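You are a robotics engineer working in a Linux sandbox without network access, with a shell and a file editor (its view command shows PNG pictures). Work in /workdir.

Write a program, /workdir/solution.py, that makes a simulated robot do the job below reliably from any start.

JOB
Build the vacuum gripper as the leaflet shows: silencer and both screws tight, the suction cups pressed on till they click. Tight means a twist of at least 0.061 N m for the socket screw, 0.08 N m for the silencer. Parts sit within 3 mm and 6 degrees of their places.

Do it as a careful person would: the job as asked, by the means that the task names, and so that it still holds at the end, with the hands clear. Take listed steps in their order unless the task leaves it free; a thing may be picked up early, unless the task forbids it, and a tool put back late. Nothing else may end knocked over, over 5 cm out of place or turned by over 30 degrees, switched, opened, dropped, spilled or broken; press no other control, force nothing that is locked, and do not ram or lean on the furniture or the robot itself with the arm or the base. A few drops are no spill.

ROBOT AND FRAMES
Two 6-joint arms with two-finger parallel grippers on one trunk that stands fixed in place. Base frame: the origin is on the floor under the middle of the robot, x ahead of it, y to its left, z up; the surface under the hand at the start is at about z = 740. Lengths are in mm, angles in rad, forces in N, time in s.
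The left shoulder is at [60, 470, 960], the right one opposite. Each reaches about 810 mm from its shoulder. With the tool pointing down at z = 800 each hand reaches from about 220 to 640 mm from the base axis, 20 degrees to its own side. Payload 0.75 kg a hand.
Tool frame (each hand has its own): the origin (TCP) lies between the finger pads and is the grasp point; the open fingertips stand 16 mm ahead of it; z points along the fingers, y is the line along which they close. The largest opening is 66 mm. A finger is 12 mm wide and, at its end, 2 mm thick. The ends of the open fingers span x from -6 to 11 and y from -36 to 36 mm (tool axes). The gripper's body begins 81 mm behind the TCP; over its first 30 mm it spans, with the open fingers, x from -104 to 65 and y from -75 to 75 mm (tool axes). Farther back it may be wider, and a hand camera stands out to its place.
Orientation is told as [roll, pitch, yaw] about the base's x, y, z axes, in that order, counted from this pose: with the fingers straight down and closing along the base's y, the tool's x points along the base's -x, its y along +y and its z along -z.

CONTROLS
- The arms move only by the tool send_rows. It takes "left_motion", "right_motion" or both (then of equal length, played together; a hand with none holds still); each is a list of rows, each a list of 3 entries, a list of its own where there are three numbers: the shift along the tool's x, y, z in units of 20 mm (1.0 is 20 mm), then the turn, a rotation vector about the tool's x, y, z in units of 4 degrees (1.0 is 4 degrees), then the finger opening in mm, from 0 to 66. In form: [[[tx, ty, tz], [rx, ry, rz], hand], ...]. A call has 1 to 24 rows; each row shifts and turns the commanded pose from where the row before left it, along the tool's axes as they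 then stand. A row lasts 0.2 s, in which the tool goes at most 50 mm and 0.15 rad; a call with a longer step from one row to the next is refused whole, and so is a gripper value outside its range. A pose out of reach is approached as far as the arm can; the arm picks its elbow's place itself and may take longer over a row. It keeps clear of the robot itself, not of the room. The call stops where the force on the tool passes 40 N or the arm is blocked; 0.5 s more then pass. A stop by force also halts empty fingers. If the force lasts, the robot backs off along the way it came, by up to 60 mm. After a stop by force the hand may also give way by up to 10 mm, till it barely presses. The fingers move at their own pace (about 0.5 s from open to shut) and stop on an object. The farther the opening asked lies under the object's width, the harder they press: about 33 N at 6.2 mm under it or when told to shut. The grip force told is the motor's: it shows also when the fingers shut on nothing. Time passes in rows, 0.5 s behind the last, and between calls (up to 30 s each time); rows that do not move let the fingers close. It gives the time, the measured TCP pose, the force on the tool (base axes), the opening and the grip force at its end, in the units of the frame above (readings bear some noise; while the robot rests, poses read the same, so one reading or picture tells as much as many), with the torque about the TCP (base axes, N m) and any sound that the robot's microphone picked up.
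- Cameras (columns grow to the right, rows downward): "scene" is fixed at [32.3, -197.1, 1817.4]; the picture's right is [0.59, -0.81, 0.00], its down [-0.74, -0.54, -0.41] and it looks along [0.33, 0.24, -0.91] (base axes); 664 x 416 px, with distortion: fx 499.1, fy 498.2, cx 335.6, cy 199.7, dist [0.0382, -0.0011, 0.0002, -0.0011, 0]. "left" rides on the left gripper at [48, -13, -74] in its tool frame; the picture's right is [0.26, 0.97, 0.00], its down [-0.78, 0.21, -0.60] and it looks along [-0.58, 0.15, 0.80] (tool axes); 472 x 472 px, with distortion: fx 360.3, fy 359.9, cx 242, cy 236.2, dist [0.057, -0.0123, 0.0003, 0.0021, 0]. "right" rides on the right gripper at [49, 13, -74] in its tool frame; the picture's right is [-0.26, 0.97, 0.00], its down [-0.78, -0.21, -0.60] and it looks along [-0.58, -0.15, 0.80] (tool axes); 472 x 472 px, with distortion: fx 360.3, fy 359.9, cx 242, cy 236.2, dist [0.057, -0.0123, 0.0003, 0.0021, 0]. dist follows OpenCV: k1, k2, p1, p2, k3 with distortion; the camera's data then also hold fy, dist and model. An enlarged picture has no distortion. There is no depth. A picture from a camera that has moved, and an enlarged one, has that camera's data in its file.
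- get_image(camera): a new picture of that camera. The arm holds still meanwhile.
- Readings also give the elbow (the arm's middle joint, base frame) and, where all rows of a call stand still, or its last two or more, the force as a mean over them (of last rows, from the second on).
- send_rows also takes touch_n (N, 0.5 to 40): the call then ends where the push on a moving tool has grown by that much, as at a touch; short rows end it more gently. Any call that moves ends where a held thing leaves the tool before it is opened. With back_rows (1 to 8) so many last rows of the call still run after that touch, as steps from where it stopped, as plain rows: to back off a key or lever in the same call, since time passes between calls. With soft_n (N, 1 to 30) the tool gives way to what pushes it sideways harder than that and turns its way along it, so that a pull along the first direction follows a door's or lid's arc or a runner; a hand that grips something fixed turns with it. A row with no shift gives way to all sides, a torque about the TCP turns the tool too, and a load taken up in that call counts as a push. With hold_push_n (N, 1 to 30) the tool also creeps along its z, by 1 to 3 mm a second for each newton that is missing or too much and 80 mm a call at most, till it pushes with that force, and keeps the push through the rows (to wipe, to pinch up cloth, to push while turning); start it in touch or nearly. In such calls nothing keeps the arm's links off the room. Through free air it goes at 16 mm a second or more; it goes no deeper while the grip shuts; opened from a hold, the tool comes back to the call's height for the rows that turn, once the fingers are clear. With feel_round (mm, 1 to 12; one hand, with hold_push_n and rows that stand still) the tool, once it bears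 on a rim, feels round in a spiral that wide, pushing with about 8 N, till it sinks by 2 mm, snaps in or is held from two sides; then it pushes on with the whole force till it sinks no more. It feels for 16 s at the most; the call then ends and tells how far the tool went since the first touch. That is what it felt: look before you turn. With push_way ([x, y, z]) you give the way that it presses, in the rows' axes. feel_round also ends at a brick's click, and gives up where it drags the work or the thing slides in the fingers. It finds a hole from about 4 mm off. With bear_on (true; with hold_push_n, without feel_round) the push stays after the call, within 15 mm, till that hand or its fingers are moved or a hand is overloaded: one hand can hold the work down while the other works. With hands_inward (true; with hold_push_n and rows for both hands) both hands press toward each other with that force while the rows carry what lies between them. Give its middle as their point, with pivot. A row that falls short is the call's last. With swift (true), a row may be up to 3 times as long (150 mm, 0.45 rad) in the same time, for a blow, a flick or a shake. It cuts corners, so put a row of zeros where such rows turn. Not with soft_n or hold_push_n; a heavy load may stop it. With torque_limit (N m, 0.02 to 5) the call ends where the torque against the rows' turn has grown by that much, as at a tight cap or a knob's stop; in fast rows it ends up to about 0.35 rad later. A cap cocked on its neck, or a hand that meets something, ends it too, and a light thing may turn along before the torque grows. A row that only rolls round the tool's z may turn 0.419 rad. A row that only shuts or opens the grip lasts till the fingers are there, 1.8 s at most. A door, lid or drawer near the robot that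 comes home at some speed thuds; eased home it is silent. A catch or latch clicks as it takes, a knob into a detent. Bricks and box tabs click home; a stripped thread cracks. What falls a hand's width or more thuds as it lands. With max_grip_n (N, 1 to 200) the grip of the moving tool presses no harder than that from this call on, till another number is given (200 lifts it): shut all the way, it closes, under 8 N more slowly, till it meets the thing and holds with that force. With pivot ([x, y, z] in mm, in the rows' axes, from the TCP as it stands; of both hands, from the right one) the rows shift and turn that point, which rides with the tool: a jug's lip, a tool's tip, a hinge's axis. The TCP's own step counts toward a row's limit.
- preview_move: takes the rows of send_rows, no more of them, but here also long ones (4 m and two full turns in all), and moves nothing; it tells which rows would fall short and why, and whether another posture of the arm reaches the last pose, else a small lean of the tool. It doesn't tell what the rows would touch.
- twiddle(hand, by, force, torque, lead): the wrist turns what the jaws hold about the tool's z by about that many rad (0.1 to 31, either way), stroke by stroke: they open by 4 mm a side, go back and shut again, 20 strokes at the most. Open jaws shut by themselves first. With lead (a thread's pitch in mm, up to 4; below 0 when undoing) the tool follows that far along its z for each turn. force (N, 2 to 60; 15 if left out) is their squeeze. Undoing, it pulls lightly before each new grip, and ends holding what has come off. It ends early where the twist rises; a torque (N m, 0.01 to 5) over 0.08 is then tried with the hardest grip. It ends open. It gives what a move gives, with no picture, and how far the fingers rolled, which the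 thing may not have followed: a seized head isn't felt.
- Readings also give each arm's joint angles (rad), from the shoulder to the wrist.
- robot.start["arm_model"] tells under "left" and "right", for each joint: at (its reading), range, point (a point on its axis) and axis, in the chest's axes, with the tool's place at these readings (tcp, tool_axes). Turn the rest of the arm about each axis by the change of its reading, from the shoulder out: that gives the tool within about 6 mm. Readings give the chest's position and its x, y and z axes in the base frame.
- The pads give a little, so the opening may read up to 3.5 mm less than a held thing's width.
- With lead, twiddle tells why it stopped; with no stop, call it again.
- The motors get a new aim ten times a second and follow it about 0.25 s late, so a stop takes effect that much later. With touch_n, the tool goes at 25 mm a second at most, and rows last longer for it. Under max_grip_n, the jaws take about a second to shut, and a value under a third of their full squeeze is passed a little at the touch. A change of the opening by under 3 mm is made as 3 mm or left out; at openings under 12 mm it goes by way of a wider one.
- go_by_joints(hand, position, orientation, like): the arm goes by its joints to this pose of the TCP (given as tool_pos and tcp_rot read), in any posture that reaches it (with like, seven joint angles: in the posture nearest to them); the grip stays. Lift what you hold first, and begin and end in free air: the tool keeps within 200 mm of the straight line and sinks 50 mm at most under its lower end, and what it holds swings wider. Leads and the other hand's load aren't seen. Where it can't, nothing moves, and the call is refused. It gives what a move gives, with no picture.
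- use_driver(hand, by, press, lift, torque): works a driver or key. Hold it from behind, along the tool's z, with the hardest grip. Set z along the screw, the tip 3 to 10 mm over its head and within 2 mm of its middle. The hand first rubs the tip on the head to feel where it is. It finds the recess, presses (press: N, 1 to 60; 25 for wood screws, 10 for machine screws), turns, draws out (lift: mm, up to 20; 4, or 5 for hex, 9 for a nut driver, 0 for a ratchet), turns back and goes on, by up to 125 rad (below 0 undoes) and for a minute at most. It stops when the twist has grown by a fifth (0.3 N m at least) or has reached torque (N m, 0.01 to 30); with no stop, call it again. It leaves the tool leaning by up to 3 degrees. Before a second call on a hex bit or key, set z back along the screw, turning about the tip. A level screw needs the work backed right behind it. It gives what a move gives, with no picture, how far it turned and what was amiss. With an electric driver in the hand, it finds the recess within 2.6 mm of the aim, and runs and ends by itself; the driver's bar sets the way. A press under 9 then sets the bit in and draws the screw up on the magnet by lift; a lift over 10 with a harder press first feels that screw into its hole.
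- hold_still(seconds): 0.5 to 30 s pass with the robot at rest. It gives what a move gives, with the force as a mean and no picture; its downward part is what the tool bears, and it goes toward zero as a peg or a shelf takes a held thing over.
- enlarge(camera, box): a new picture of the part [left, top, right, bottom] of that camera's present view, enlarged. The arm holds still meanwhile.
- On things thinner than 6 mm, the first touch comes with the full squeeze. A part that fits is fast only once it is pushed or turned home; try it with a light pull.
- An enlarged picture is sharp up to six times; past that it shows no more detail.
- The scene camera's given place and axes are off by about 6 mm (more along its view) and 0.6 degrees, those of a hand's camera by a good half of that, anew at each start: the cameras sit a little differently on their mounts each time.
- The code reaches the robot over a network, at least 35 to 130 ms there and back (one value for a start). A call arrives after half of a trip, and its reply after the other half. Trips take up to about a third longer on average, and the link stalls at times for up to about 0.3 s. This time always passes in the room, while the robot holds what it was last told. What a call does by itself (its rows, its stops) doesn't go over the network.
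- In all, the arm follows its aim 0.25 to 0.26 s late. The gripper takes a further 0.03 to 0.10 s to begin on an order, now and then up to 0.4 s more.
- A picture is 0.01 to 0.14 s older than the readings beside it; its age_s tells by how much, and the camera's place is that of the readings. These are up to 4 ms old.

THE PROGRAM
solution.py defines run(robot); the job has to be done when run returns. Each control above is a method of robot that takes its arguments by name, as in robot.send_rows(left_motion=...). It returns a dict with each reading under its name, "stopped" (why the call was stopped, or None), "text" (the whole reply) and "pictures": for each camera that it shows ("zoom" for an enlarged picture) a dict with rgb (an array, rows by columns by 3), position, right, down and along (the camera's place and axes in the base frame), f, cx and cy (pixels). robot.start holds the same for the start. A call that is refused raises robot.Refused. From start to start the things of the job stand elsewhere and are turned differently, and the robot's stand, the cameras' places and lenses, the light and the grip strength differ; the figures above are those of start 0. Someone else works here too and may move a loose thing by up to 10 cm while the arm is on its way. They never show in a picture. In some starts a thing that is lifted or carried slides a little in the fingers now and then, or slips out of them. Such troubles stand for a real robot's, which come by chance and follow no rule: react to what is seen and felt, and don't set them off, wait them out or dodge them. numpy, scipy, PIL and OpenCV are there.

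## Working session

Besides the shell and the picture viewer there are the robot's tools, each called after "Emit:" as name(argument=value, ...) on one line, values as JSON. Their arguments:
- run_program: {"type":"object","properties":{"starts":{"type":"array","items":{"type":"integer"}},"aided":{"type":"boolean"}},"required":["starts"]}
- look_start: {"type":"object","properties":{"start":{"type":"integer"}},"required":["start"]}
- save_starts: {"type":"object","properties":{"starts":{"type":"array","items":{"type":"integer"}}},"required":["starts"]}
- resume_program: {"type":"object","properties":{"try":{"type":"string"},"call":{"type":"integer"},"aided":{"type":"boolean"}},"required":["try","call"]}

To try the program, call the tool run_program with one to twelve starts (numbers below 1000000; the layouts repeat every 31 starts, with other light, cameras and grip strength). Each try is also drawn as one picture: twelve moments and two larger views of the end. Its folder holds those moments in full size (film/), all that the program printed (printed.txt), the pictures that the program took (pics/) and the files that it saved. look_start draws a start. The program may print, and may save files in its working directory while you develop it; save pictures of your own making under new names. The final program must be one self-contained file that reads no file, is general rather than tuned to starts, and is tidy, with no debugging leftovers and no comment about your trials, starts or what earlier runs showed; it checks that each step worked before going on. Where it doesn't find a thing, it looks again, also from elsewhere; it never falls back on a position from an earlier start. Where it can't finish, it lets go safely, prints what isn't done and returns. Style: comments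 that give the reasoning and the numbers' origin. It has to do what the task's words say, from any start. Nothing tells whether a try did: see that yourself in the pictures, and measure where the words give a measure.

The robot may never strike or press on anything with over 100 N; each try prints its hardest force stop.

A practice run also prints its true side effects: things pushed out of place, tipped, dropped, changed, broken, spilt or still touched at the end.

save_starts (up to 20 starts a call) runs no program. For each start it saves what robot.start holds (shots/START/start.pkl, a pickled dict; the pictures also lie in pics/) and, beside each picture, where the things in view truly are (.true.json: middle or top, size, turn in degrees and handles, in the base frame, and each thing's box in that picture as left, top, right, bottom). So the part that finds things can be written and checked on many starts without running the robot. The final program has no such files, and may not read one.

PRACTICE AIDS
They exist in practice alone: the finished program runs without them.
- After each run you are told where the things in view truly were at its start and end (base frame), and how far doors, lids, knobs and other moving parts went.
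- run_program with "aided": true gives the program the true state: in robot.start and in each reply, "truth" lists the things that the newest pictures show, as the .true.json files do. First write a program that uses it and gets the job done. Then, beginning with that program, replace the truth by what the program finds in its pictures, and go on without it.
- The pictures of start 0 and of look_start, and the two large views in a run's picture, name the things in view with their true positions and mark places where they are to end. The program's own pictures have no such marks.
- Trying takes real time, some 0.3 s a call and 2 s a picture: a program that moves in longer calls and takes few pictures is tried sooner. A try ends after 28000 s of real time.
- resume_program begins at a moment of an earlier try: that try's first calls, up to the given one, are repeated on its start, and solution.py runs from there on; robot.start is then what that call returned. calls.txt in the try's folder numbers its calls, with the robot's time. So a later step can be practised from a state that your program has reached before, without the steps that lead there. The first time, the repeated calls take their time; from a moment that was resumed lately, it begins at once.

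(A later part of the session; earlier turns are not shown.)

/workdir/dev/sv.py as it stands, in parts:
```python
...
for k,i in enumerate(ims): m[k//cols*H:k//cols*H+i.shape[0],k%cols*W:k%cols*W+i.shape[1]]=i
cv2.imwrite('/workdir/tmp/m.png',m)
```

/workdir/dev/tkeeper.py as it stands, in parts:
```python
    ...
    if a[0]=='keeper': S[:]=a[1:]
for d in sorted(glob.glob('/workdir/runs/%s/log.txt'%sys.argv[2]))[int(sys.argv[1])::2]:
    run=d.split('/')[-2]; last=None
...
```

Emit:
run_program(starts=[200,201,202,203,204,205,206,207,208,209,210,211])

```text
start 200: the program ran to its end; ended at 966 s after 680 calls; force stops 0; side effects: none; picture: runs/035_start200/film.png
truly, at the start (base frame, mm): brass stem middle [605.0, 190.0, 766.0], turned -6.0 degrees; brass stem middle [437.0, -20.0, 766.0], turned 1.0 degrees; brass stem middle [356.0, 26.0, 766.0], turned -161.0 degrees; brass stem middle [487.0, 269.0, 766.0], turned 108.0 degrees; keeper middle [555.0, 81.0, 756.0], turned -71.0 degrees; suction cup middle [466.0, -477.0, 754.0], turned 59.0 degrees; suction cup middle [577.0, -252.0, 754.0], turned 81.0 degrees; suction cup middle [445.0, -342.0, 762.0], turned 170.0 degrees; suction cup middle [603.0, -75.0, 754.0], turned -97.0 degrees; socket screw middle [640.0, -362.0, 763.0], turned -124.0 degrees; socket screw middle [622.0, -389.0, 763.0], turned -124.0 degrees; silencer middle [617.0, -136.0, 761.0], turned -36.0 degrees; silencer block middle [370.0, -200.0, 747.0], turned -90.0 degrees; stem board middle [410.0, 170.0, 751.0], turned -90.0 degrees; peg board middle [435.0, -328.0, 747.0], turned -97.0 degrees; keeper rest middle [555.0, 81.0, 746.0], turned -71.0 degrees
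truly, at the end (base frame, mm): brass stem middle [461.0, -48.0, 812.0], turned -8.0 degrees; brass stem middle [529.0, -152.0, 812.0], turned 54.0 degrees; brass stem middle [461.0, -152.0, 812.0], turned 174.0 degrees; brass stem middle [529.0, -48.0, 812.0], turned -170.0 degrees; keeper middle [495.0, -101.0, 809.0], turned -90.0 degrees; suction cup middle [461.0, -152.0, 844.0], turned 104.0 degrees; suction cup middle [529.0, -48.0, 844.0], turned 71.0 degrees; suction cup middle [461.0, -48.0, 844.0], turned -101.0 degrees; suction cup middle [529.0, -152.0, 844.0], turned 122.0 degrees; socket screw middle [495.0, -124.0, 799.0], turned -119.0 degrees; silencer middle [495.0, -212.0, 806.0], turned 4.0 degrees; hex driver middle [594.0, -431.0, 807.0], turned -124.0 degrees; peg board middle [436.0, -327.0, 747.0], turned -97.0 degrees; silencer block middle [370.0, -200.0, 747.0], turned -90.0 degrees; screw block middle [615.0, -399.0, 755.0], turned -124.0 degrees; stem board middle [410.0, 170.0, 751.0], turned -90.0 degrees
The vacuum gripper is built.

start 201: the program ran to its end; ended at 1723 s after 1060 calls; force stops 0; side effects: none; picture: runs/035_start201/film.png
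truly, at the start (base frame, mm): brass stem middle [486.0, 134.0, 766.0], turned -102.0 degrees; brass stem middle [446.0, 97.0, 766.0], turned 57.0 degrees; brass stem middle [672.0, 177.0, 766.0], turned -101.0 degrees; brass stem middle [362.0, 319.0, 766.0], turned -44.0 degrees; keeper middle [577.0, 287.0, 756.0], turned -108.0 degrees; suction cup middle [395.0, -352.0, 754.0], turned 25.0 degrees; suction cup middle [453.0, 41.0, 754.0], turned 88.0 degrees; suction cup middle [478.0, -216.0, 762.0], turned -114.0 degrees; silencer middle [420.0, 187.0, 761.0], turned 82.0 degrees; stem board middle [460.0, 320.0, 751.0], turned -90.0 degrees; silencer block middle [420.0, -50.0, 747.0], turned -90.0 degrees
truly, at the end (base frame, mm): brass stem middle [511.0, 102.0, 812.0], turned -79.0 degrees; brass stem middle [511.0, -2.0, 812.0], turned 11.0 degrees; brass stem middle [579.0, -2.0, 812.0], turned -102.0 degrees; brass stem middle [579.0, 102.0, 812.0], turned 146.0 degrees; keeper middle [545.0, 51.0, 809.0], turned -90.0 degrees; suction cup middle [511.0, 102.0, 844.0], turned -179.0 degrees; suction cup middle [579.0, 102.0, 844.0], turned 65.0 degrees; silencer middle [545.0, -62.0, 806.0], turned -8.0 degrees; stem board middle [460.0, 320.0, 751.0], turned -90.0 degrees; hex driver middle [577.0, -278.0, 807.0], turned -89.0 degrees; keeper rest middle [578.0, 289.0, 746.0], turned -107.0 degrees; peg board middle [457.0, -178.0, 747.0], turned -83.0 degrees; screw block middle [576.0, -240.0, 755.0], turned -88.0 degrees
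The vacuum gripper is built.

start 202: the program ran to its end; ended at 1017 s after 710 calls; force stops 0; side effects: none; picture: runs/035_start202/film.png
truly, at the start (base frame, mm): brass stem middle [403.0, -39.0, 766.0], turned 176.0 degrees; brass stem middle [619.0, 35.0, 766.0], turned 89.0 degrees; brass stem middle [337.0, -46.0, 766.0], turned -48.0 degrees; brass stem middle [376.0, 13.0, 766.0], turned 8.0 degrees; keeper middle [556.0, 174.0, 756.0], turned -79.0 degrees; suction cup middle [459.0, -463.0, 754.0], turned -88.0 degrees; suction cup middle [379.0, -318.0, 762.0], turned 78.0 degrees; suction cup middle [412.0, -261.0, 754.0], turned 34.0 degrees; suction cup middle [503.0, 24.0, 754.0], turned -84.0 degrees; socket screw middle [536.0, -241.0, 763.0], turned -81.0 degrees; socket screw middle [542.0, -274.0, 763.0], turned -81.0 degrees; silencer middle [602.0, -121.0, 761.0], turned -97.0 degrees; hex driver middle [549.0, -324.0, 807.0], turned -81.0 degrees; peg board middle [410.0, -360.0, 747.0], turned -90.0 degrees; screw block middle [544.0, -286.0, 755.0], turned -81.0 degrees; silencer block middle [370.0, -200.0, 747.0], turned -90.0 degrees
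truly, at the end (base frame, mm): brass stem middle [529.0, -152.0, 812.0], turned -170.0 degrees; brass stem middle [461.0, -48.0, 812.0], turned 105.0 degrees; brass stem middle [461.0, -152.0, 812.0], turned -74.0 degrees; brass stem middle [529.0, -48.0, 812.0], turned 11.0 degrees; keeper middle [495.0, -101.0, 809.0], turned -90.0 degrees; suction cup middle [529.0, -48.0, 844.0], turned 104.0 degrees; suction cup middle [461.0, -152.0, 844.0], turned 89.0 degrees; suction cup middle [529.0, -152.0, 844.0], turned -11.0 degrees; suction cup middle [461.0, -48.0, 844.0], turned -62.0 degrees; socket screw middle [495.0, -124.0, 799.0], turned -44.0 degrees; silencer middle [495.0, -212.0, 806.0], turned -180.0 degrees; hex driver middle [549.0, -324.0, 807.0], turned -81.0 degrees; peg board middle [409.0, -359.0, 747.0], turned -90.0 degrees; screw block middle [544.0, -286.0, 755.0], turned -81.0 degrees; silencer block middle [370.0, -200.0, 747.0], turned -90.0 degrees; stem board middle [410.0, 170.0, 751.0], turned -90.0 degrees
The vacuum gripper is built.

start 203: the program ran to its end; ended at 947 s after 689 calls; force stops 0; side effects: none; picture: runs/035_start203/film.png
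truly, at the start (base frame, mm): brass stem middle [396.0, 127.0, 766.0], turned 77.0 degrees; brass stem middle [456.0, 237.0, 766.0], turned 154.0 degrees; brass stem middle [502.0, 416.0, 766.0], turned 75.0 degrees; brass stem middle [468.0, 480.0, 766.0], turned 98.0 degrees; keeper middle [551.0, 236.0, 756.0], turned -81.0 degrees; suction cup middle [586.0, -90.0, 754.0], turned 58.0 degrees; suction cup middle [351.0, 29.0, 754.0], turned 63.0 degrees; suction cup middle [495.0, -161.0, 754.0], turned 47.0 degrees; suction cup middle [602.0, -250.0, 754.0], turned 55.0 degrees; silencer middle [518.0, 57.0, 761.0], turned -93.0 degrees; silencer block middle [320.0, -100.0, 747.0], turned -90.0 degrees; peg board middle [360.0, -260.0, 747.0], turned -90.0 degrees; hex driver middle [482.0, -331.0, 807.0], turned -93.0 degrees; stem board middle [360.0, 270.0, 751.0], turned -90.0 degrees; screw block middle [484.0, -292.0, 755.0], turned -93.0 degrees; keeper rest middle [551.0, 236.0, 746.0], turned -81.0 degrees
truly, at the end (base frame, mm): brass stem middle [479.0, 52.0, 812.0], turned 36.0 degrees; brass stem middle [411.0, -52.0, 812.0], turned 78.0 degrees; brass stem middle [411.0, 51.0, 812.0], turned 35.0 degrees; brass stem middle [479.0, -52.0, 812.0], turned -124.0 degrees; keeper middle [446.0, 0.0, 809.0], turned -90.0 degrees; suction cup middle [411.0, 51.0, 844.0], turned 46.0 degrees; suction cup middle [479.0, 52.0, 844.0], turned 40.0 degrees; suction cup middle [411.0, -52.0, 844.0], turned 2.0 degrees; suction cup middle [479.0, -52.0, 844.0], turned 77.0 degrees; silencer middle [445.0, -112.0, 806.0], turned -173.0 degrees; hex driver middle [482.0, -330.0, 807.0], turned -93.0 degrees; stem board middle [360.0, 270.0, 751.0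], turned -90.0 degrees; screw block middle [484.0, -292.0, 755.0], turned -93.0 degrees; peg board middle [360.0, -260.0, 747.0], turned -90.0 degrees; keeper rest middle [552.0, 236.0, 746.0], turned -81.0 degrees
The vacuum gripper is built.

start 204: the program ran to its end; ended at 900 s after 634 calls; force stops 0; side effects: none; picture: runs/035_start204/film.png
truly, at the start (base frame, mm): brass stem middle [434.0, -21.0, 766.0], turned 135.0 degrees; brass stem middle [237.0, -103.0, 766.0], turned -27.0 degrees; brass stem middle [440.0, 247.0, 766.0], turned -84.0 degrees; keeper middle [410.0, 98.0, 756.0], turned -92.0 degrees; suction cup middle [504.0, -169.0, 754.0], turned -92.0 degrees; suction cup middle [381.0, -34.0, 754.0], turned 158.0 degrees; suction cup middle [589.0, -377.0, 754.0], turned -61.0 degrees; suction cup middle [524.0, -303.0, 754.0], turned -46.0 degrees; socket screw middle [448.0, -321.0, 763.0], turned -100.0 degrees; socket screw middle [442.0, -354.0, 763.0], turned -100.0 degrees; silencer middle [267.0, -29.0, 761.0], turned -22.0 degrees; stem board middle [310.0, 120.0, 751.0], turned -90.0 degrees; keeper rest middle [410.0, 98.0, 746.0], turned -92.0 degrees; silencer block middle [270.0, -250.0, 747.0], turned -90.0 degrees; hex driver middle [432.0, -403.0, 807.0], turned -100.0 degrees; screw block middle [440.0, -365.0, 755.0], turned -100.0 degrees
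truly, at the end (base frame, mm): brass stem middle [429.0, -98.0, 812.0], turned 22.0 degrees; brass stem middle [429.0, -202.0, 812.0], turned 117.0 degrees; brass stem middle [361.0, -202.0, 812.0], turned 12.0 degrees; brass stem middle [361.0, -98.0, 812.0], turned 62.0 degrees; keeper middle [394.0, -151.0, 809.0], turned -90.0 degrees; suction cup middle [361.0, -202.0, 844.0], turned -70.0 degrees; suction cup middle [429.0, -98.0, 844.0], turned -79.0 degrees; suction cup middle [429.0, -202.0, 844.0], turned -49.0 degrees; suction cup middle [361.0, -98.0, 844.0], turned 33.0 degrees; silencer middle [395.0, -262.0, 806.0], turned -72.0 degrees; hex driver middle [433.0, -403.0, 807.0], turned -100.0 degrees; peg board middle [310.0, -410.0, 747.0], turned -90.0 degrees; screw block middle [440.0, -366.0, 755.0], turned -100.0 degrees; silencer block middle [270.0, -250.0, 747.0], turned -90.0 degrees; stem board middle [310.0, 120.0, 751.0], turned -90.0 degrees
The vacuum gripper is built.

start 205: the program ran to its end; ended at 1082 s after 751 calls; force stops 0; side effects: none; picture: runs/035_start205/film.png
truly, at the start (base frame, mm): brass stem middle [533.0, 200.0, 766.0], turned -51.0 degrees; brass stem middle [529.0, 123.0, 766.0], turned -114.0 degrees; brass stem middle [366.0, 149.0, 766.0], turned -127.0 degrees; brass stem middle [288.0, 162.0, 766.0], turned 59.0 degrees; keeper middle [511.0, 307.0, 756.0], turned -92.0 degrees; suction cup middle [291.0, -117.0, 754.0], turned -52.0 degrees; suction cup middle [436.0, 148.0, 754.0], turned 97.0 degrees; suction cup middle [413.0, -366.0, 754.0], turned 46.0 degrees; suction cup middle [515.0, -16.0, 754.0], turned 69.0 degrees; socket screw middle [518.0, -198.0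, 763.0], turned -115.0 degrees; socket screw middle [504.0, -228.0, 763.0], turned -115.0 degrees; silencer middle [396.0, -93.0, 761.0], turned -25.0 degrees; silencer block middle [320.0, -50.0, 747.0], turned -90.0 degrees; peg board middle [360.0, -210.0, 747.0], turned -90.0 degrees; hex driver middle [482.0, -274.0, 807.0], turned -115.0 degrees; stem board middle [360.0, 320.0, 751.0], turned -90.0 degrees
truly, at the end (base frame, mm): brass stem middle [479.0, -2.0, 812.0], turned -33.0 degrees; brass stem middle [411.0, 102.0, 812.0], turned -124.0 degrees; brass stem middle [479.0, 102.0, 812.0], turned 79.0 degrees; keeper middle [444.0, 49.0, 809.0], turned -90.0 degrees; suction cup middle [479.0, -2.0, 844.0], turned -28.0 degrees; suction cup middle [479.0, 102.0, 844.0], turned 144.0 degrees; suction cup middle [411.0, 102.0, 844.0], turned 56.0 degrees; socket screw middle [445.0, 74.0, 799.0], turned -60.0 degrees; silencer middle [445.0, -62.0, 806.0], turned -25.0 degrees; hex driver middle [482.0, -273.0, 806.0], turned -115.0 degrees; stem board middle [360.0, 320.0, 751.0], turned -90.0 degrees; keeper rest middle [510.0, 307.0, 746.0], turned -92.0 degrees; screw block middle [498.0, -240.0, 755.0], turned -115.0 degrees; peg board middle [360.0, -210.0, 747.0], turned -90.0 degrees
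The vacuum gripper is built.

start 206: the program ran to its end; ended at 912 s after 625 calls; force stops 0; side effects: none; picture: runs/035_start206/film.png
truly, at the start (base frame, mm): brass stem middle [268.0, 312.0, 766.0], turned -161.0 degrees; brass stem middle [502.0, -49.0, 766.0], turned -95.0 degrees; brass stem middle [254.0, -6.0, 766.0], turned -102.0 degrees; brass stem middle [478.0, 12.0, 766.0], turned -105.0 degrees; keeper middle [422.0, 127.0, 756.0], turned -97.0 degrees; suction cup middle [479.0, -234.0, 754.0], turned 102.0 degrees; suction cup middle [339.0, -250.0, 754.0], turned 106.0 degrees; suction cup middle [511.0, -367.0, 754.0], turned -51.0 degrees; suction cup middle [474.0, -157.0, 754.0], turned 7.0 degrees; socket screw middle [422.0, -340.0, 763.0], turned -85.0 degrees; socket screw middle [425.0, -373.0, 763.0], turned -85.0 degrees; silencer middle [280.0, -69.0, 761.0], turned 101.0 degrees; hex driver middle [428.0, -424.0, 807.0], turned -85.0 degrees; stem board middle [310.0, 170.0, 751.0], turned -90.0 degrees; screw block middle [426.0, -385.0, 755.0], turned -85.0 degrees; peg board middle [310.0, -360.0, 747.0], turned -90.0 degrees
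truly, at the end (base frame, mm): brass stem middle [361.0, -152.0, 812.0], turned 56.0 degrees; brass stem middle [429.0, -152.0, 812.0], turned -124.0 degrees; brass stem middle [429.0, -48.0, 812.0], turned -118.0 degrees; keeper middle [395.0, -100.0, 809.0], turned -90.0 degrees; suction cup middle [361.0, -152.0, 844.0], turned 147.0 degrees; suction cup middle [429.0, -152.0, 844.0], turned 118.0 degrees; suction cup middle [361.0, -48.0, 844.0], turned -27.0 degrees; suction cup middle [429.0, -48.0, 844.0], turned -117.0 degrees; socket screw middle [395.0, -124.0, 799.0], turned 19.0 degrees; silencer middle [395.0, -212.0, 806.0], turned 64.0 degrees; hex driver middle [429.0, -423.0, 807.0], turned -86.0 degrees; screw block middle [426.0, -385.0, 755.0], turned -86.0 degrees; peg board middle [310.0, -360.0, 747.0], turned -90.0 degrees; silencer block middle [270.0, -200.0, 747.0], turned -90.0 degrees; stem board middle [310.0, 170.0, 751.0], turned -90.0 degrees; keeper rest middle [422.0, 126.0, 746.0], turned -97.0 degrees
The vacuum gripper is built.

start 207: the program ran to its end; ended at 1008 s after 693 calls; force stops 0; side effects: none; picture: runs/035_start207/film.png
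truly, at the start (base frame, mm): brass stem middle [309.0, 49.0, 766.0], turned -115.0 degrees; brass stem middle [418.0, 189.0, 748.0], turned 44.0 degrees; brass stem middle [557.0, 28.0, 766.0], turned -158.0 degrees; brass stem middle [271.0, 288.0, 766.0], turned 96.0 degrees; keeper middle [458.0, 206.0, 756.0], turned -84.0 degrees; suction cup middle [316.0, -39.0, 754.0], turned -42.0 degrees; suction cup middle [644.0, -236.0, 754.0], turned -93.0 degrees; suction cup middle [513.0, -213.0, 762.0], turned 78.0 degrees; suction cup middle [372.0, -358.0, 754.0], turned 163.0 degrees; silencer middle [391.0, 67.0, 761.0], turned -67.0 degrees; peg board middle [454.0, -192.0, 747.0], turned -75.0 degrees; stem board middle [338.0, 241.0, 751.0], turned -95.0 degrees; hex driver middle [488.0, -398.0, 807.0], turned -90.0 degrees; screw block middle [489.0, -359.0, 755.0], turned -90.0 degrees; leaflet middle [724.0, 53.0, 873.0], turned -100.0 degrees
truly, at the end (base frame, mm): brass stem middle [479.0, -102.0, 812.0], turned -143.0 degrees; brass stem middle [411.0, -102.0, 812.0], turned 146.0 degrees; brass stem middle [479.0, 2.0, 812.0], turned -169.0 degrees; keeper middle [445.0, -51.0, 809.0], turned 90.0 degrees; suction cup middle [411.0, 2.0, 844.0], turned -30.0 degrees; suction cup middle [479.0, 2.0, 844.0], turned -70.0 degrees; suction cup middle [479.0, -102.0, 844.0], turned 90.0 degrees; suction cup middle [411.0, -102.0, 844.0], turned -173.0 degrees; socket screw middle [445.0, -74.0, 799.0], turned -110.0 degrees; silencer middle [445.0, -162.0, 806.0], turned 57.0 degrees; hex driver middle [489.0, -397.0, 807.0], turned -90.0 degrees; screw block middle [489.0, -359.0, 755.0], turned -90.0 degrees; stem board middle [338.0, 241.0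, 751.0], turned -95.0 degrees; peg board middle [453.0, -191.0, 747.0], turned -74.0 degrees; silencer block middle [320.0, -150.0, 747.0], turned -90.0 degrees
The vacuum gripper is built.

start 208: the program ran to its end; ended at 983 s after 706 calls; force stops 0; side effects: none; picture: runs/035_start208/film.png
truly, at the start (base frame, mm): brass stem middle [318.0, 140.0, 748.0], turned -134.0 degrees; brass stem middle [663.0, 152.0, 766.0], turned 106.0 degrees; brass stem middle [555.0, -17.0, 766.0], turned -158.0 degrees; brass stem middle [543.0, 41.0, 766.0], turned 172.0 degrees; keeper middle [541.0, 186.0, 756.0], turned -81.0 degrees; suction cup middle [394.0, -23.0, 754.0], turned 21.0 degrees; suction cup middle [550.0, -245.0, 754.0], turned 119.0 degrees; suction cup middle [637.0, -66.0, 754.0], turned 94.0 degrees; suction cup middle [514.0, -371.0, 754.0], turned 115.0 degrees; socket screw middle [584.0, -375.0, 763.0], turned -90.0 degrees; socket screw middle [584.0, -408.0, 763.0], turned -90.0 degrees; silencer middle [359.0, -111.0, 761.0], turned 128.0 degrees; silencer block middle [370.0, -200.0, 747.0], turned -90.0 degrees; peg board middle [410.0, -360.0, 747.0], turned -90.0 degrees; hex driver middle [583.0, -458.0, 807.0], turned -90.0 degrees; stem board middle [417.0, 174.0, 751.0], turned -100.0 degrees
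truly, at the end (base frame, mm): brass stem middle [461.0, -48.0, 812.0], turned 131.0 degrees; brass stem middle [529.0, -48.0, 812.0], turned 51.0 degrees; brass stem middle [461.0, -152.0, 812.0], turned -138.0 degrees; brass stem middle [529.0, -152.0, 812.0], turned 119.0 degrees; keeper middle [496.0, -100.0, 809.0], turned -90.0 degrees; suction cup middle [461.0, -48.0, 844.0], turned 43.0 degrees; suction cup middle [529.0, -48.0, 844.0], turned 63.0 degrees; suction cup middle [529.0, -152.0, 844.0], turned -19.0 degrees; suction cup middle [461.0, -152.0, 844.0], turned 149.0 degrees; socket screw middle [495.0, -124.0, 799.0], turned 152.0 degrees; silencer middle [495.0, -212.0, 806.0], turned 116.0 degrees; hex driver middle [584.0, -458.0, 807.0], turned -90.0 degrees; peg board middle [410.0, -360.0, 747.0], turned -90.0 degrees; screw block middle [584.0, -420.0, 755.0], turned -90.0 degrees; silencer block middle [370.0, -200.0, 747.0], turned -90.0 degrees; stem board middle [417.0, 174.0, 751.0], turned -100.0 degrees
The vacuum gripper is built.

start 209: the program ran to its end; ended at 900 s after 640 calls; force stops 0; side effects: none; picture: runs/035_start209/film.png
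truly, at the start (base frame, mm): brass stem middle [532.0, 105.0, 766.0], turned -65.0 degrees; brass stem middle [409.0, 250.0, 766.0], turned -61.0 degrees; brass stem middle [547.0, 339.0, 766.0], turned -25.0 degrees; brass stem middle [243.0, 133.0, 766.0], turned 124.0 degrees; keeper middle [437.0, 138.0, 756.0], turned -103.0 degrees; suction cup middle [499.0, -106.0, 754.0], turned -139.0 degrees; suction cup middle [514.0, -165.0, 754.0], turned 13.0 degrees; suction cup middle [335.0, -140.0, 754.0], turned -141.0 degrees; suction cup middle [491.0, -39.0, 754.0], turned -145.0 degrees; socket screw middle [474.0, -279.0, 763.0], turned -105.0 degrees; socket screw middle [466.0, -311.0, 763.0], turned -105.0 degrees; silencer middle [390.0, -173.0, 761.0], turned 94.0 degrees; hex driver middle [452.0, -360.0, 807.0], turned -105.0 degrees; peg board middle [310.0, -260.0, 747.0], turned -90.0 degrees; screw block middle [463.0, -323.0, 755.0], turned -105.0 degrees; silencer block middle [270.0, -100.0, 747.0], turned -90.0 degrees
truly, at the end (base frame, mm): brass stem middle [429.0, -52.0, 812.0], turned -101.0 degrees; brass stem middle [429.0, 52.0, 812.0], turned -105.0 degrees; brass stem middle [361.0, -52.0, 812.0], turned -91.0 degrees; brass stem middle [361.0, 52.0, 812.0], turned 146.0 degrees; keeper middle [395.0, 0.0, 809.0], turned -90.0 degrees; suction cup middle [361.0, 52.0, 844.0], turned -162.0 degrees; suction cup middle [429.0, -52.0, 844.0], turned 1.0 degrees; suction cup middle [361.0, -52.0, 844.0], turned -96.0 degrees; suction cup middle [429.0, 52.0, 844.0], turned 125.0 degrees; socket screw middle [395.0, -24.0, 799.0], turned -48.0 degrees; silencer middle [395.0, -112.0, 806.0], turned 66.0 degrees; hex driver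 middle [453.0, -359.0, 807.0], turned -105.0 degrees; screw block middle [463.0, -323.0, 755.0], turned -105.0 degrees; stem board middle [310.0, 270.0, 751.0], turned -90.0 degrees; peg board middle [310.0, -260.0, 747.0], turned -90.0 degrees; keeper rest middle [437.0, 138.0, 746.0], turned -103.0 degrees
The vacuum gripper is built.

start 210: the program ran to its end; ended at 1322 s after 882 calls; force stops 0; side effects: none; picture: runs/035_start210/film.png
truly, at the start (base frame, mm): brass stem middle [578.0, 229.0, 766.0], turned -166.0 degrees; brass stem middle [415.0, -129.0, 766.0], turned 104.0 degrees; keeper middle [598.0, 64.0, 756.0], turned -89.0 degrees; suction cup middle [447.0, -186.0, 754.0], turned -64.0 degrees; suction cup middle [500.0, -278.0, 754.0], turned -1.0 degrees; suction cup middle [369.0, -341.0, 754.0], turned 76.0 degrees; suction cup middle [442.0, -311.0, 754.0], turned 126.0 degrees; socket screw middle [658.0, -380.0, 763.0], turned -110.0 degrees; socket screw middle [647.0, -411.0, 763.0], turned -110.0 degrees; silencer middle [625.0, -316.0, 761.0], turned -115.0 degrees; stem board middle [460.0, 120.0, 751.0], turned -90.0 degrees; silencer block middle [420.0, -250.0, 747.0], turned -90.0 degrees; peg board middle [460.0, -410.0, 747.0], turned -90.0 degrees; keeper rest middle [598.0, 64.0, 746.0], turned -89.0 degrees; hex driver middle [629.0, -458.0, 807.0], turned -110.0 degrees; screw block middle [643.0, -422.0, 755.0], turned -110.0 degrees
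truly, at the end (base frame, mm): brass stem middle [511.0, -98.0, 812.0], turned -101.0 degrees; brass stem middle [579.0, -202.0, 812.0], turned -166.0 degrees; brass stem middle [511.0, -202.0, 812.0], turned 100.0 degrees; keeper middle [545.0, -150.0, 809.0], turned -90.0 degrees; suction cup middle [579.0, -202.0, 844.0], turned -31.0 degrees; suction cup middle [511.0, -202.0, 844.0], turned 114.0 degrees; socket screw middle [545.0, -174.0, 799.0], turned -130.0 degrees; silencer middle [545.0, -262.0, 806.0], turned -119.0 degrees; peg board middle [460.0, -410.0, 747.0], turned -90.0 degrees; hex driver middle [629.0, -458.0, 807.0], turned -110.0 degrees; silencer block middle [420.0, -250.0, 747.0], turned -90.0 degrees; screw block middle [643.0, -422.0, 755.0], turned -110.0 degrees
Trying anew: there is no way to bring a keeper to its place.
The vacuum gripper is built.

start 211: the program ran to its end; ended at 973 s after 666 calls; force stops 0; side effects: none; picture: runs/035_start211/film.png
truly, at the start (base frame, mm): brass stem middle [561.0, 219.0, 766.0], turned -58.0 degrees; brass stem middle [295.0, 82.0, 766.0], turned 138.0 degrees; brass stem middle [316.0, -69.0, 766.0], turned 165.0 degrees; brass stem middle [546.0, -197.0, 766.0], turned -115.0 degrees; keeper middle [519.0, 112.0, 756.0], turned -81.0 degrees; suction cup middle [348.0, 12.0, 754.0], turned -166.0 degrees; suction cup middle [390.0, -186.0, 754.0], turned 161.0 degrees; suction cup middle [387.0, -424.0, 754.0], turned 62.0 degrees; suction cup middle [554.0, -262.0, 754.0], turned 85.0 degrees; socket screw middle [469.0, -304.0, 763.0], turned -86.0 degrees; socket screw middle [471.0, -337.0, 763.0], turned -86.0 degrees; silencer middle [290.0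, 124.0, 761.0], turned 126.0 degrees; hex driver middle [474.0, -387.0, 807.0], turned -86.0 degrees; peg board middle [360.0, -310.0, 747.0], turned -90.0 degrees; silencer block middle [320.0, -150.0, 747.0], turned -90.0 degrees; screw block middle [472.0, -349.0, 755.0], turned -86.0 degrees
truly, at the end (base frame, mm): brass stem middle [411.0, 2.0, 812.0], turned -97.0 degrees; brass stem middle [479.0, 2.0, 812.0], turned 124.0 degrees; brass stem middle [411.0, -102.0, 812.0], turned 153.0 degrees; brass stem middle [479.0, -102.0, 812.0], turned -102.0 degrees; keeper middle [446.0, -51.0, 809.0], turned -90.0 degrees; suction cup middle [479.0, 2.0, 844.0], turned 171.0 degrees; suction cup middle [479.0, -102.0, 844.0], turned 171.0 degrees; suction cup middle [411.0, -102.0, 844.0], turned 128.0 degrees; suction cup middle [411.0, 2.0, 844.0], turned 118.0 degrees; socket screw middle [445.0, -74.0, 799.0], turned -31.0 degrees; silencer middle [445.0, -162.0, 806.0], turned 19.0 degrees; hex driver middle [475.0, -386.0, 807.0], turned -86.0 degrees; screw block middle [472.0, -349.0, 755.0], turned -86.0 degrees; peg board middle [360.0, -310.0, 747.0], turned -90.0 degrees; stem board middle [360.0, 220.0, 751.0], turned -90.0 degrees; silencer block middle [320.0, -150.0, 747.0], turned -90.0 degrees
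The vacuum gripper is built.
```

```bash
cd /workdir; cp solution.py solution_035.py; ls runs/035_start201 runs/035_start201/film; ls runs/035_start201/pics | tail -8; ls runs/035_start201/pics | wc -l; cat dev/tend.py; cat src/75_tighten.py; tail -5 runs/035_start201/calls.txt
```

```text
runs/035_start201:
calls.txt
film
film.png
pics
printed.txt
solution.py

runs/035_start201/film:
00_0s.png
01_52s.png
02_115s.png
03_183s.png
04_296s.png
05_406s.png
06_631s.png
07_820s.png
08_1011s.png
09_1246s.png
10_1461s.png
11_1723s.png
482_zoom.json
482_zoom.png
483_zoom.json
483_zoom.png
497_zoom.json
497_zoom.png
788_zoom.json
788_zoom.png
192
# the last wide pictures of the body in dev runs, and the twists
exec(open('/workdir/dev/off.py').read())
import re
ims=[]
for d in sorted(glob.glob('/workdir/runs/'+sys.argv[1])):
    run=os.path.basename(d); ck=max(int(f.split('_')[-1][:-4]) for f in glob.glob(d+'/ck_j_*')); N=len(glob.glob(d+'/v*.pkl'))
    job,V=jobviews(run,ck,range(N-19,N+1)); b=job.bench
    S=[p for p in b.fitted if p.kind is SCREW]
    for p in S:
        top=apply(p.pose,UP*36)
        def free(v):
            ray=top+unit(v.camera[:3,3]-top)*np.arange(8,120,3)[:,None]
            h=vinfo(run,v.n)['held']; T=[t for t in b.fitted if t.kind in (CUP,STEM)]+([Thing(CUP,v.tool@h[1])] if h else [])
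            return min(t.distances(ray).min() for t in T)>3
        W=[v for v in V if all(v.shows(v.project(top+o)) for o in ((6,0,0),(-6,0,0),(0,6,0),(0,-6,0))) and free(v)]
        if not W: ims.append(np.zeros((150,150,3),np.uint8)); continue
        v=max(W,key=lambda v:v.f/length(v.camera[:3,3]-top)); c=v.project(top); r=13*v.f/length(v.camera[:3,3]-top)
        im=cv2.resize(cv2.getRectSubPix(np.ascontiguousarray(v.raw[:,:,::-1]),(int(2*r),int(2*r)),tuple(map(float,c))),(150,150),interpolation=cv2.INTER_CUBIC)
        cv2.putText(im,run[9:],(2,12),0,.45,(0,255,255)); ims.append(im)
    out=[]
    for l in open(d+'/log.txt'):
        if '] tighten' in l: out.append([l.split('lean')[1].split()[0]])
        m=re.search(r'stroke ([\d.]+) \[(.*?)\]',l)
        if m and len(m[2].split())>1: out[-1].append('%.3f'%np.sort(np.array(m[2].split(),float))[-3:].mean())
    print(run[9:],' | '.join('lean %s: %s'%(o[0],' '.join(x[1:] for x in o[1:])) for o in out))
show(ims,8)
# ---------------------------------------------------------------------------------------------
# Tightening with the fingers, as the leaflet shows no tool
# ---------------------------------------------------------------------------------------------


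class Thread:
    """A threaded part: how far it screws in and by how many turns, its head's width, how high
    above its foot the fingertips go, and the twist in N m that it is to bear."""

    def __init__(self, depth, turns, width, tips, twist):
        self.depth, self.turns, self.width, self.tips, self.twist = depth, turns, width, tips, twist


THREADS = {SILENCER: Thread(3.0, 3, 19, 32, 0.08), SCREW: Thread(4.8, 6, 8.5, 33, 0.061)}


class Turning:
    """A way for a hand to turn a part, in strokes from -half to +half, clockwise from above.

    An upright hand only rolls. One that has to lean in order to reach would climb off the head that
    way, so the whole arm swings it round the part's axis.
    """

    def __init__(self, arm, part, lean, half):
        self.arm, self.thread, self.lean, self.half = arm, THREADS[part.kind], lean, half
        self.rolls = lean < 0.07
        self.opening = self.thread.width + 7
        self.spot = apply(part.pose, UP * (self.thread.tips - self.thread.depth))
        self.angle = 0.0

    def pose(self, angle):
        """The tool's pose, with the lower corners of its fingertips level with the spot."""
        heading = bearing(self.spot - shoulder(self.arm.hand))
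        if self.rolls:
            turn, x = tool_turn(heading, self.lean) @ about_z(angle), 0.5
        else:
            turn, x = tool_turn(heading - angle, self.lean), min(PAD_X + 8 * self.lean, TIP_X[1] - 2)
        return frame(turn, self.spot + UP * (TIP_X[1] - x) * np.sin(self.lean) - turn @ (x, 0, TIP))

    def cost(self, things):
        """Fewer strokes and less lean are better."""
        poses = [self.pose(angle) for angle in np.linspace(-self.half, self.half, 7)]
        cost = max(posture_cost(self.arm.hand, pose) for pose in poses)
        if np.isfinite(cost):
            points = hand_points(self.opening)
            cost += max(crowding(gaps(self.arm, pose, points, things)) for pose in poses)
        return cost + 8 * self.lean + 3 / self.half

    def take_hold(self, angle):
        """Let go, turn back to that angle and grip; tell whether the part is between the fingers."""
        arm, tool = self.arm, self.pose(angle)
        arm.set_grip(self.opening)
        if self.rolls:
            arm.roll(turn_vector(arm.pose[:3, :3].T @ tool[:3, :3])[2])
        else:
            arm.press(hover(arm, tool, 0.9), 1.5)
        for _ in range(3):
            miss = apply(arm.pose, UP * TIP) - apply(tool, UP * TIP)
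            if length(miss[:2]) < 2.4 and abs(miss[2]) < 0.2 * self.thread.width:
                break
            arm.press(hover(arm, tool, 0.9), 1.5)
            if self.rolls:
                arm.relax()
        arm.set_grip(0)
        self.angle = angle
        log('  took', apply(inverse(tool), apply(arm.pose, UP * TIP)) - UP * TIP, arm.opening)  #DEV
        return self.holds

    @property
    def holds(self):
        return 0.6 * self.thread.width < self.arm.opening < self.thread.width + 3

    def turn(self, by):
        """Turn on with the fingers shut, and return the twist at the end."""
        if self.rolls:
            self.arm.roll(by)
        else:
            angles = self.angle + np.linspace(0, by, int(by / 0.13) + 2)[1:]
            self.arm.follow([backward(self.arm.hand, self.pose(angle)) for angle in angles], force=2.0)
        self.angle += by
        return self.arm.twist / np.cos(self.lean)

    def stroke(self, steps, is_loose):
        """Take a new hold and turn by these angles: the twist after each, or None without a hold."""
        with contextlib.suppress(Stopped):
            if self.take_hold(-sum(steps) / 2):
                if is_loose:
                    self.arm.press(self.arm.pose, 3)  # or the wandering hand might lift it out
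                twists = np.array([self.turn(step) for step in steps])
                if is_loose:
                    self.arm.relax()
                if self.holds:
                    return twists
        self.arm.set_grip(self.opening)
        self.arm.line(raised(self.arm.pose, 8))
        return None


def tighten(arms, bench, part):
    """Turn a part stroke by stroke until the fingers slip on it with more than the asked twist."""
    # At a screw, the fingertips are meant to come down on the keeper.
    things = [thing for thing in bench.besides(part) if (thing.kind, part.kind) != (KEEPER, SCREW)]
    ways = [Turning(arm, part, lean, half) for arm in arms for lean in np.arange(0, 0.75, 0.02)
            for half in ((1.2, 0.6) if lean < 0.07 else (0.65, 0.45))]
    cost, turning = min(((way.cost(things), way) for way in ways), key=first)
    if np.isinf(cost):
        raise Trouble(f"the {part.kind.name} is out of reach")
    arm, thread = turning.arm, turning.thread
    log('tighten', arm.hand, 'lean %.2f half %.2f cost %.1f' % (turning.lean, turning.half, cost))  #DEV
    park(arm.other, bench)
    arm.grip = turning.opening
    travel(arm, bench, backed(turning.pose(0), 35))
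    turning.spot += seeming_shift(bench, arm.look())
    arm.line(raised(turning.pose(0), 8))

    turns, proof, missed = 0.0, 0.0, 0
    while proof < 1:
        # The twist on a slipping head waxes and wanes every eighth of a turn, so once the part
        # ought to be home, each stroke spans that in small steps.
        is_test = turns > thread.turns
        steps = [0.1] * 9 if is_test else [2 * turning.half]
        twists = turning.stroke(steps, is_loose=turning.rolls and turns < 0.7)
        missed = missed + 1 if twists is None else 0
        if missed > 3 and turns == 0:
            bench.fitted.remove(part)
            raise Trouble(f"the {part.kind.name} is not in its hole")
        if missed > 3 or turns > thread.turns + 3:
            raise Trouble(f"the {part.kind.name} does not get tight")
        if twists is not None:
            turns += sum(steps) / (2 * np.pi)
            # A reading is off by about 0.02 N m, so the three highest are taken together. Two
            # strokes well over the asked twist will do, or eight that are just over it.
            share = is_test * np.sort(twists)[-3:].mean() / thread.twist
            proof += 1 / 2 if share > 1.4 else 1 / 8 if share > 1 else 0
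        trace_stroke(turning, part, turns, twists, 0)  #DEV
    arm.set_grip(turning.opening)
    arm.line(backed(arm.pose, 35))
    part.pose = raised(part.pose, -thread.depth)


1056 1714.9 s send_rows
1057 1716.4 s send_rows
1058 1718.4 s send_rows
1059 1718.5 s enlarge
1060 1723.4 s send_rows
```

View /workdir/runs/035_start201/film.png

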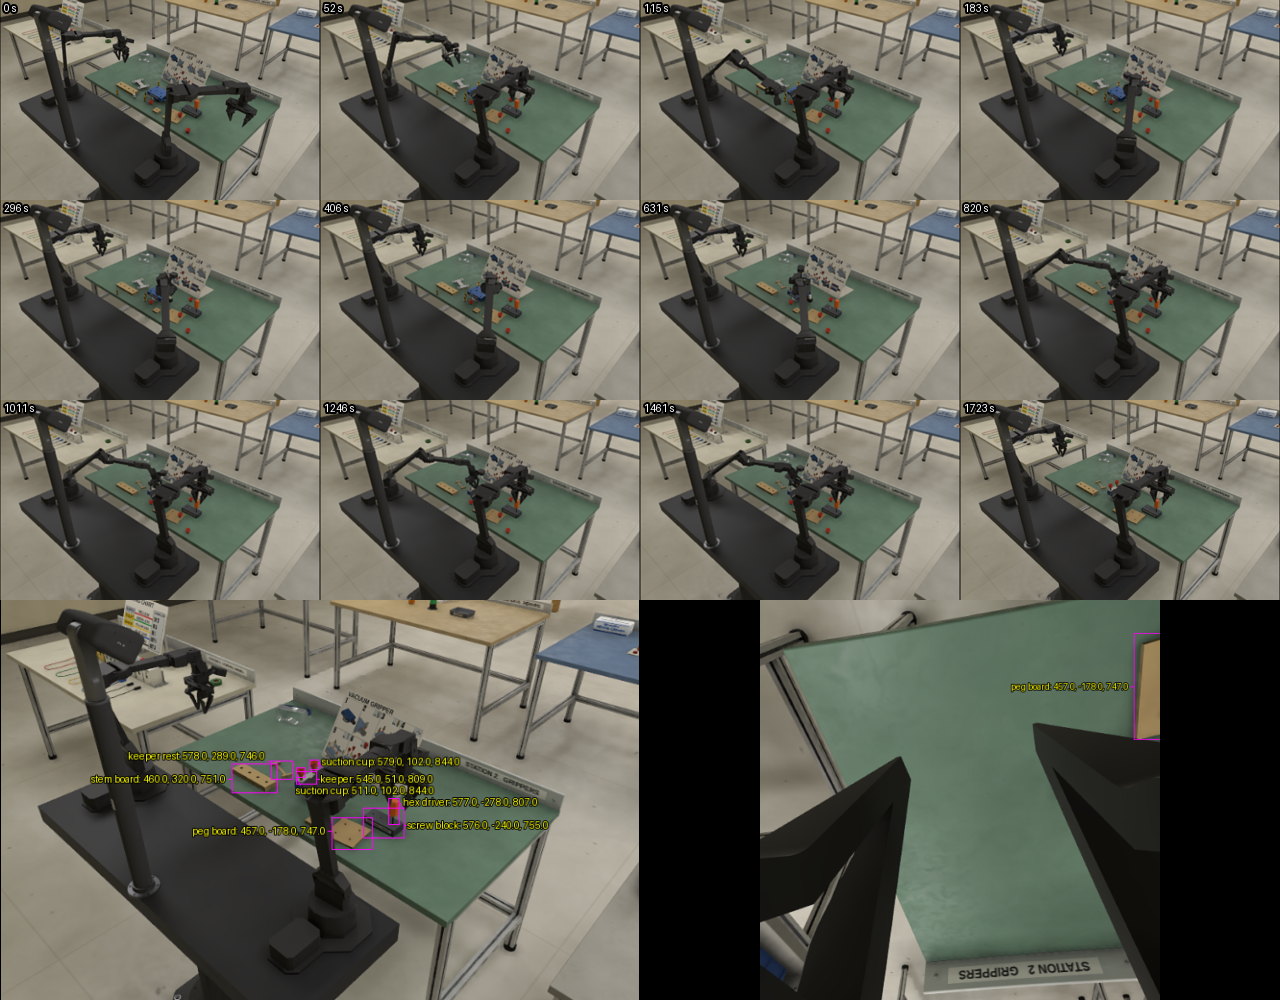

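```bash
cd /workdir && for s in 200 201 210; do ls runs/035_start$s/pics/*.png | xargs -n1 basename | sort -n | tail -12 | tr '\n' ' '; echo; done; cat runs/035_start201/pics/1059_zoom.json 2>/dev/null | head -30
```

```text
671_zoom.png 682_zoom.png 684_zoom.png 685_zoom.png 692_zoom.png 693_zoom.png 704_zoom.png 706_zoom.png 707_zoom.png 713_zoom.png 714_zoom.png 729_zoom.png 
1053_zoom.png 1066_zoom.png 1069_zoom.png 1070_zoom.png 1080_zoom.png 1081_zoom.png 1094_zoom.png 1098_zoom.png 1099_zoom.png 1107_zoom.png 1108_zoom.png 1122_zoom.png 
880_zoom.png 891_zoom.png 893_zoom.png 894_zoom.png 902_zoom.png 903_zoom.png 913_zoom.png 915_zoom.png 916_zoom.png 924_zoom.png 925_zoom.png 936_zoom.png 
```

```bash
cd /workdir && cat runs/035_start201/pics/1108_zoom.json; cat > dev/lastpics.py <<'E'
# lastpics.py run-prefix : the last wide picture of the body and the last close one, for each start
import sys,glob,cv2,numpy as np,os
ims=[]
for d in sorted(glob.glob('/workdir/runs/%s'%sys.argv[1])):
    fs=sorted(glob.glob(d+'/pics/*_zoom.png'),key=lambda f:int(os.path.basename(f).split('_')[0]))
    for k in map(int,sys.argv[2:]):
        im=cv2.resize(cv2.imread(fs[k]),(320,320),interpolation=cv2.INTER_AREA); cv2.putText(im,d.split('start')[-1],(4,310),0,.7,(0,255,255),2); ims.append(im)
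while len(ims)%6: ims.append(ims[0]*0)
cv2.imwrite('/workdir/tmp/m.png',np.vstack([np.hstack(ims[i:i+6]) for i in range(0,len(ims),6)]))
E
python3 dev/lastpics.py '035*' -2 -1
```

```text
{"position": [437.1, 47.1, 888.7], "right": [-0.5527, 0.8137, 0.1801], "down": [0.2133, -0.0708, 0.9745], "along": [0.8057, 0.5769, -0.1343], "f": 367.6, "cx": 242.6, "cy": 236.2, "age_s": 0.028}
```

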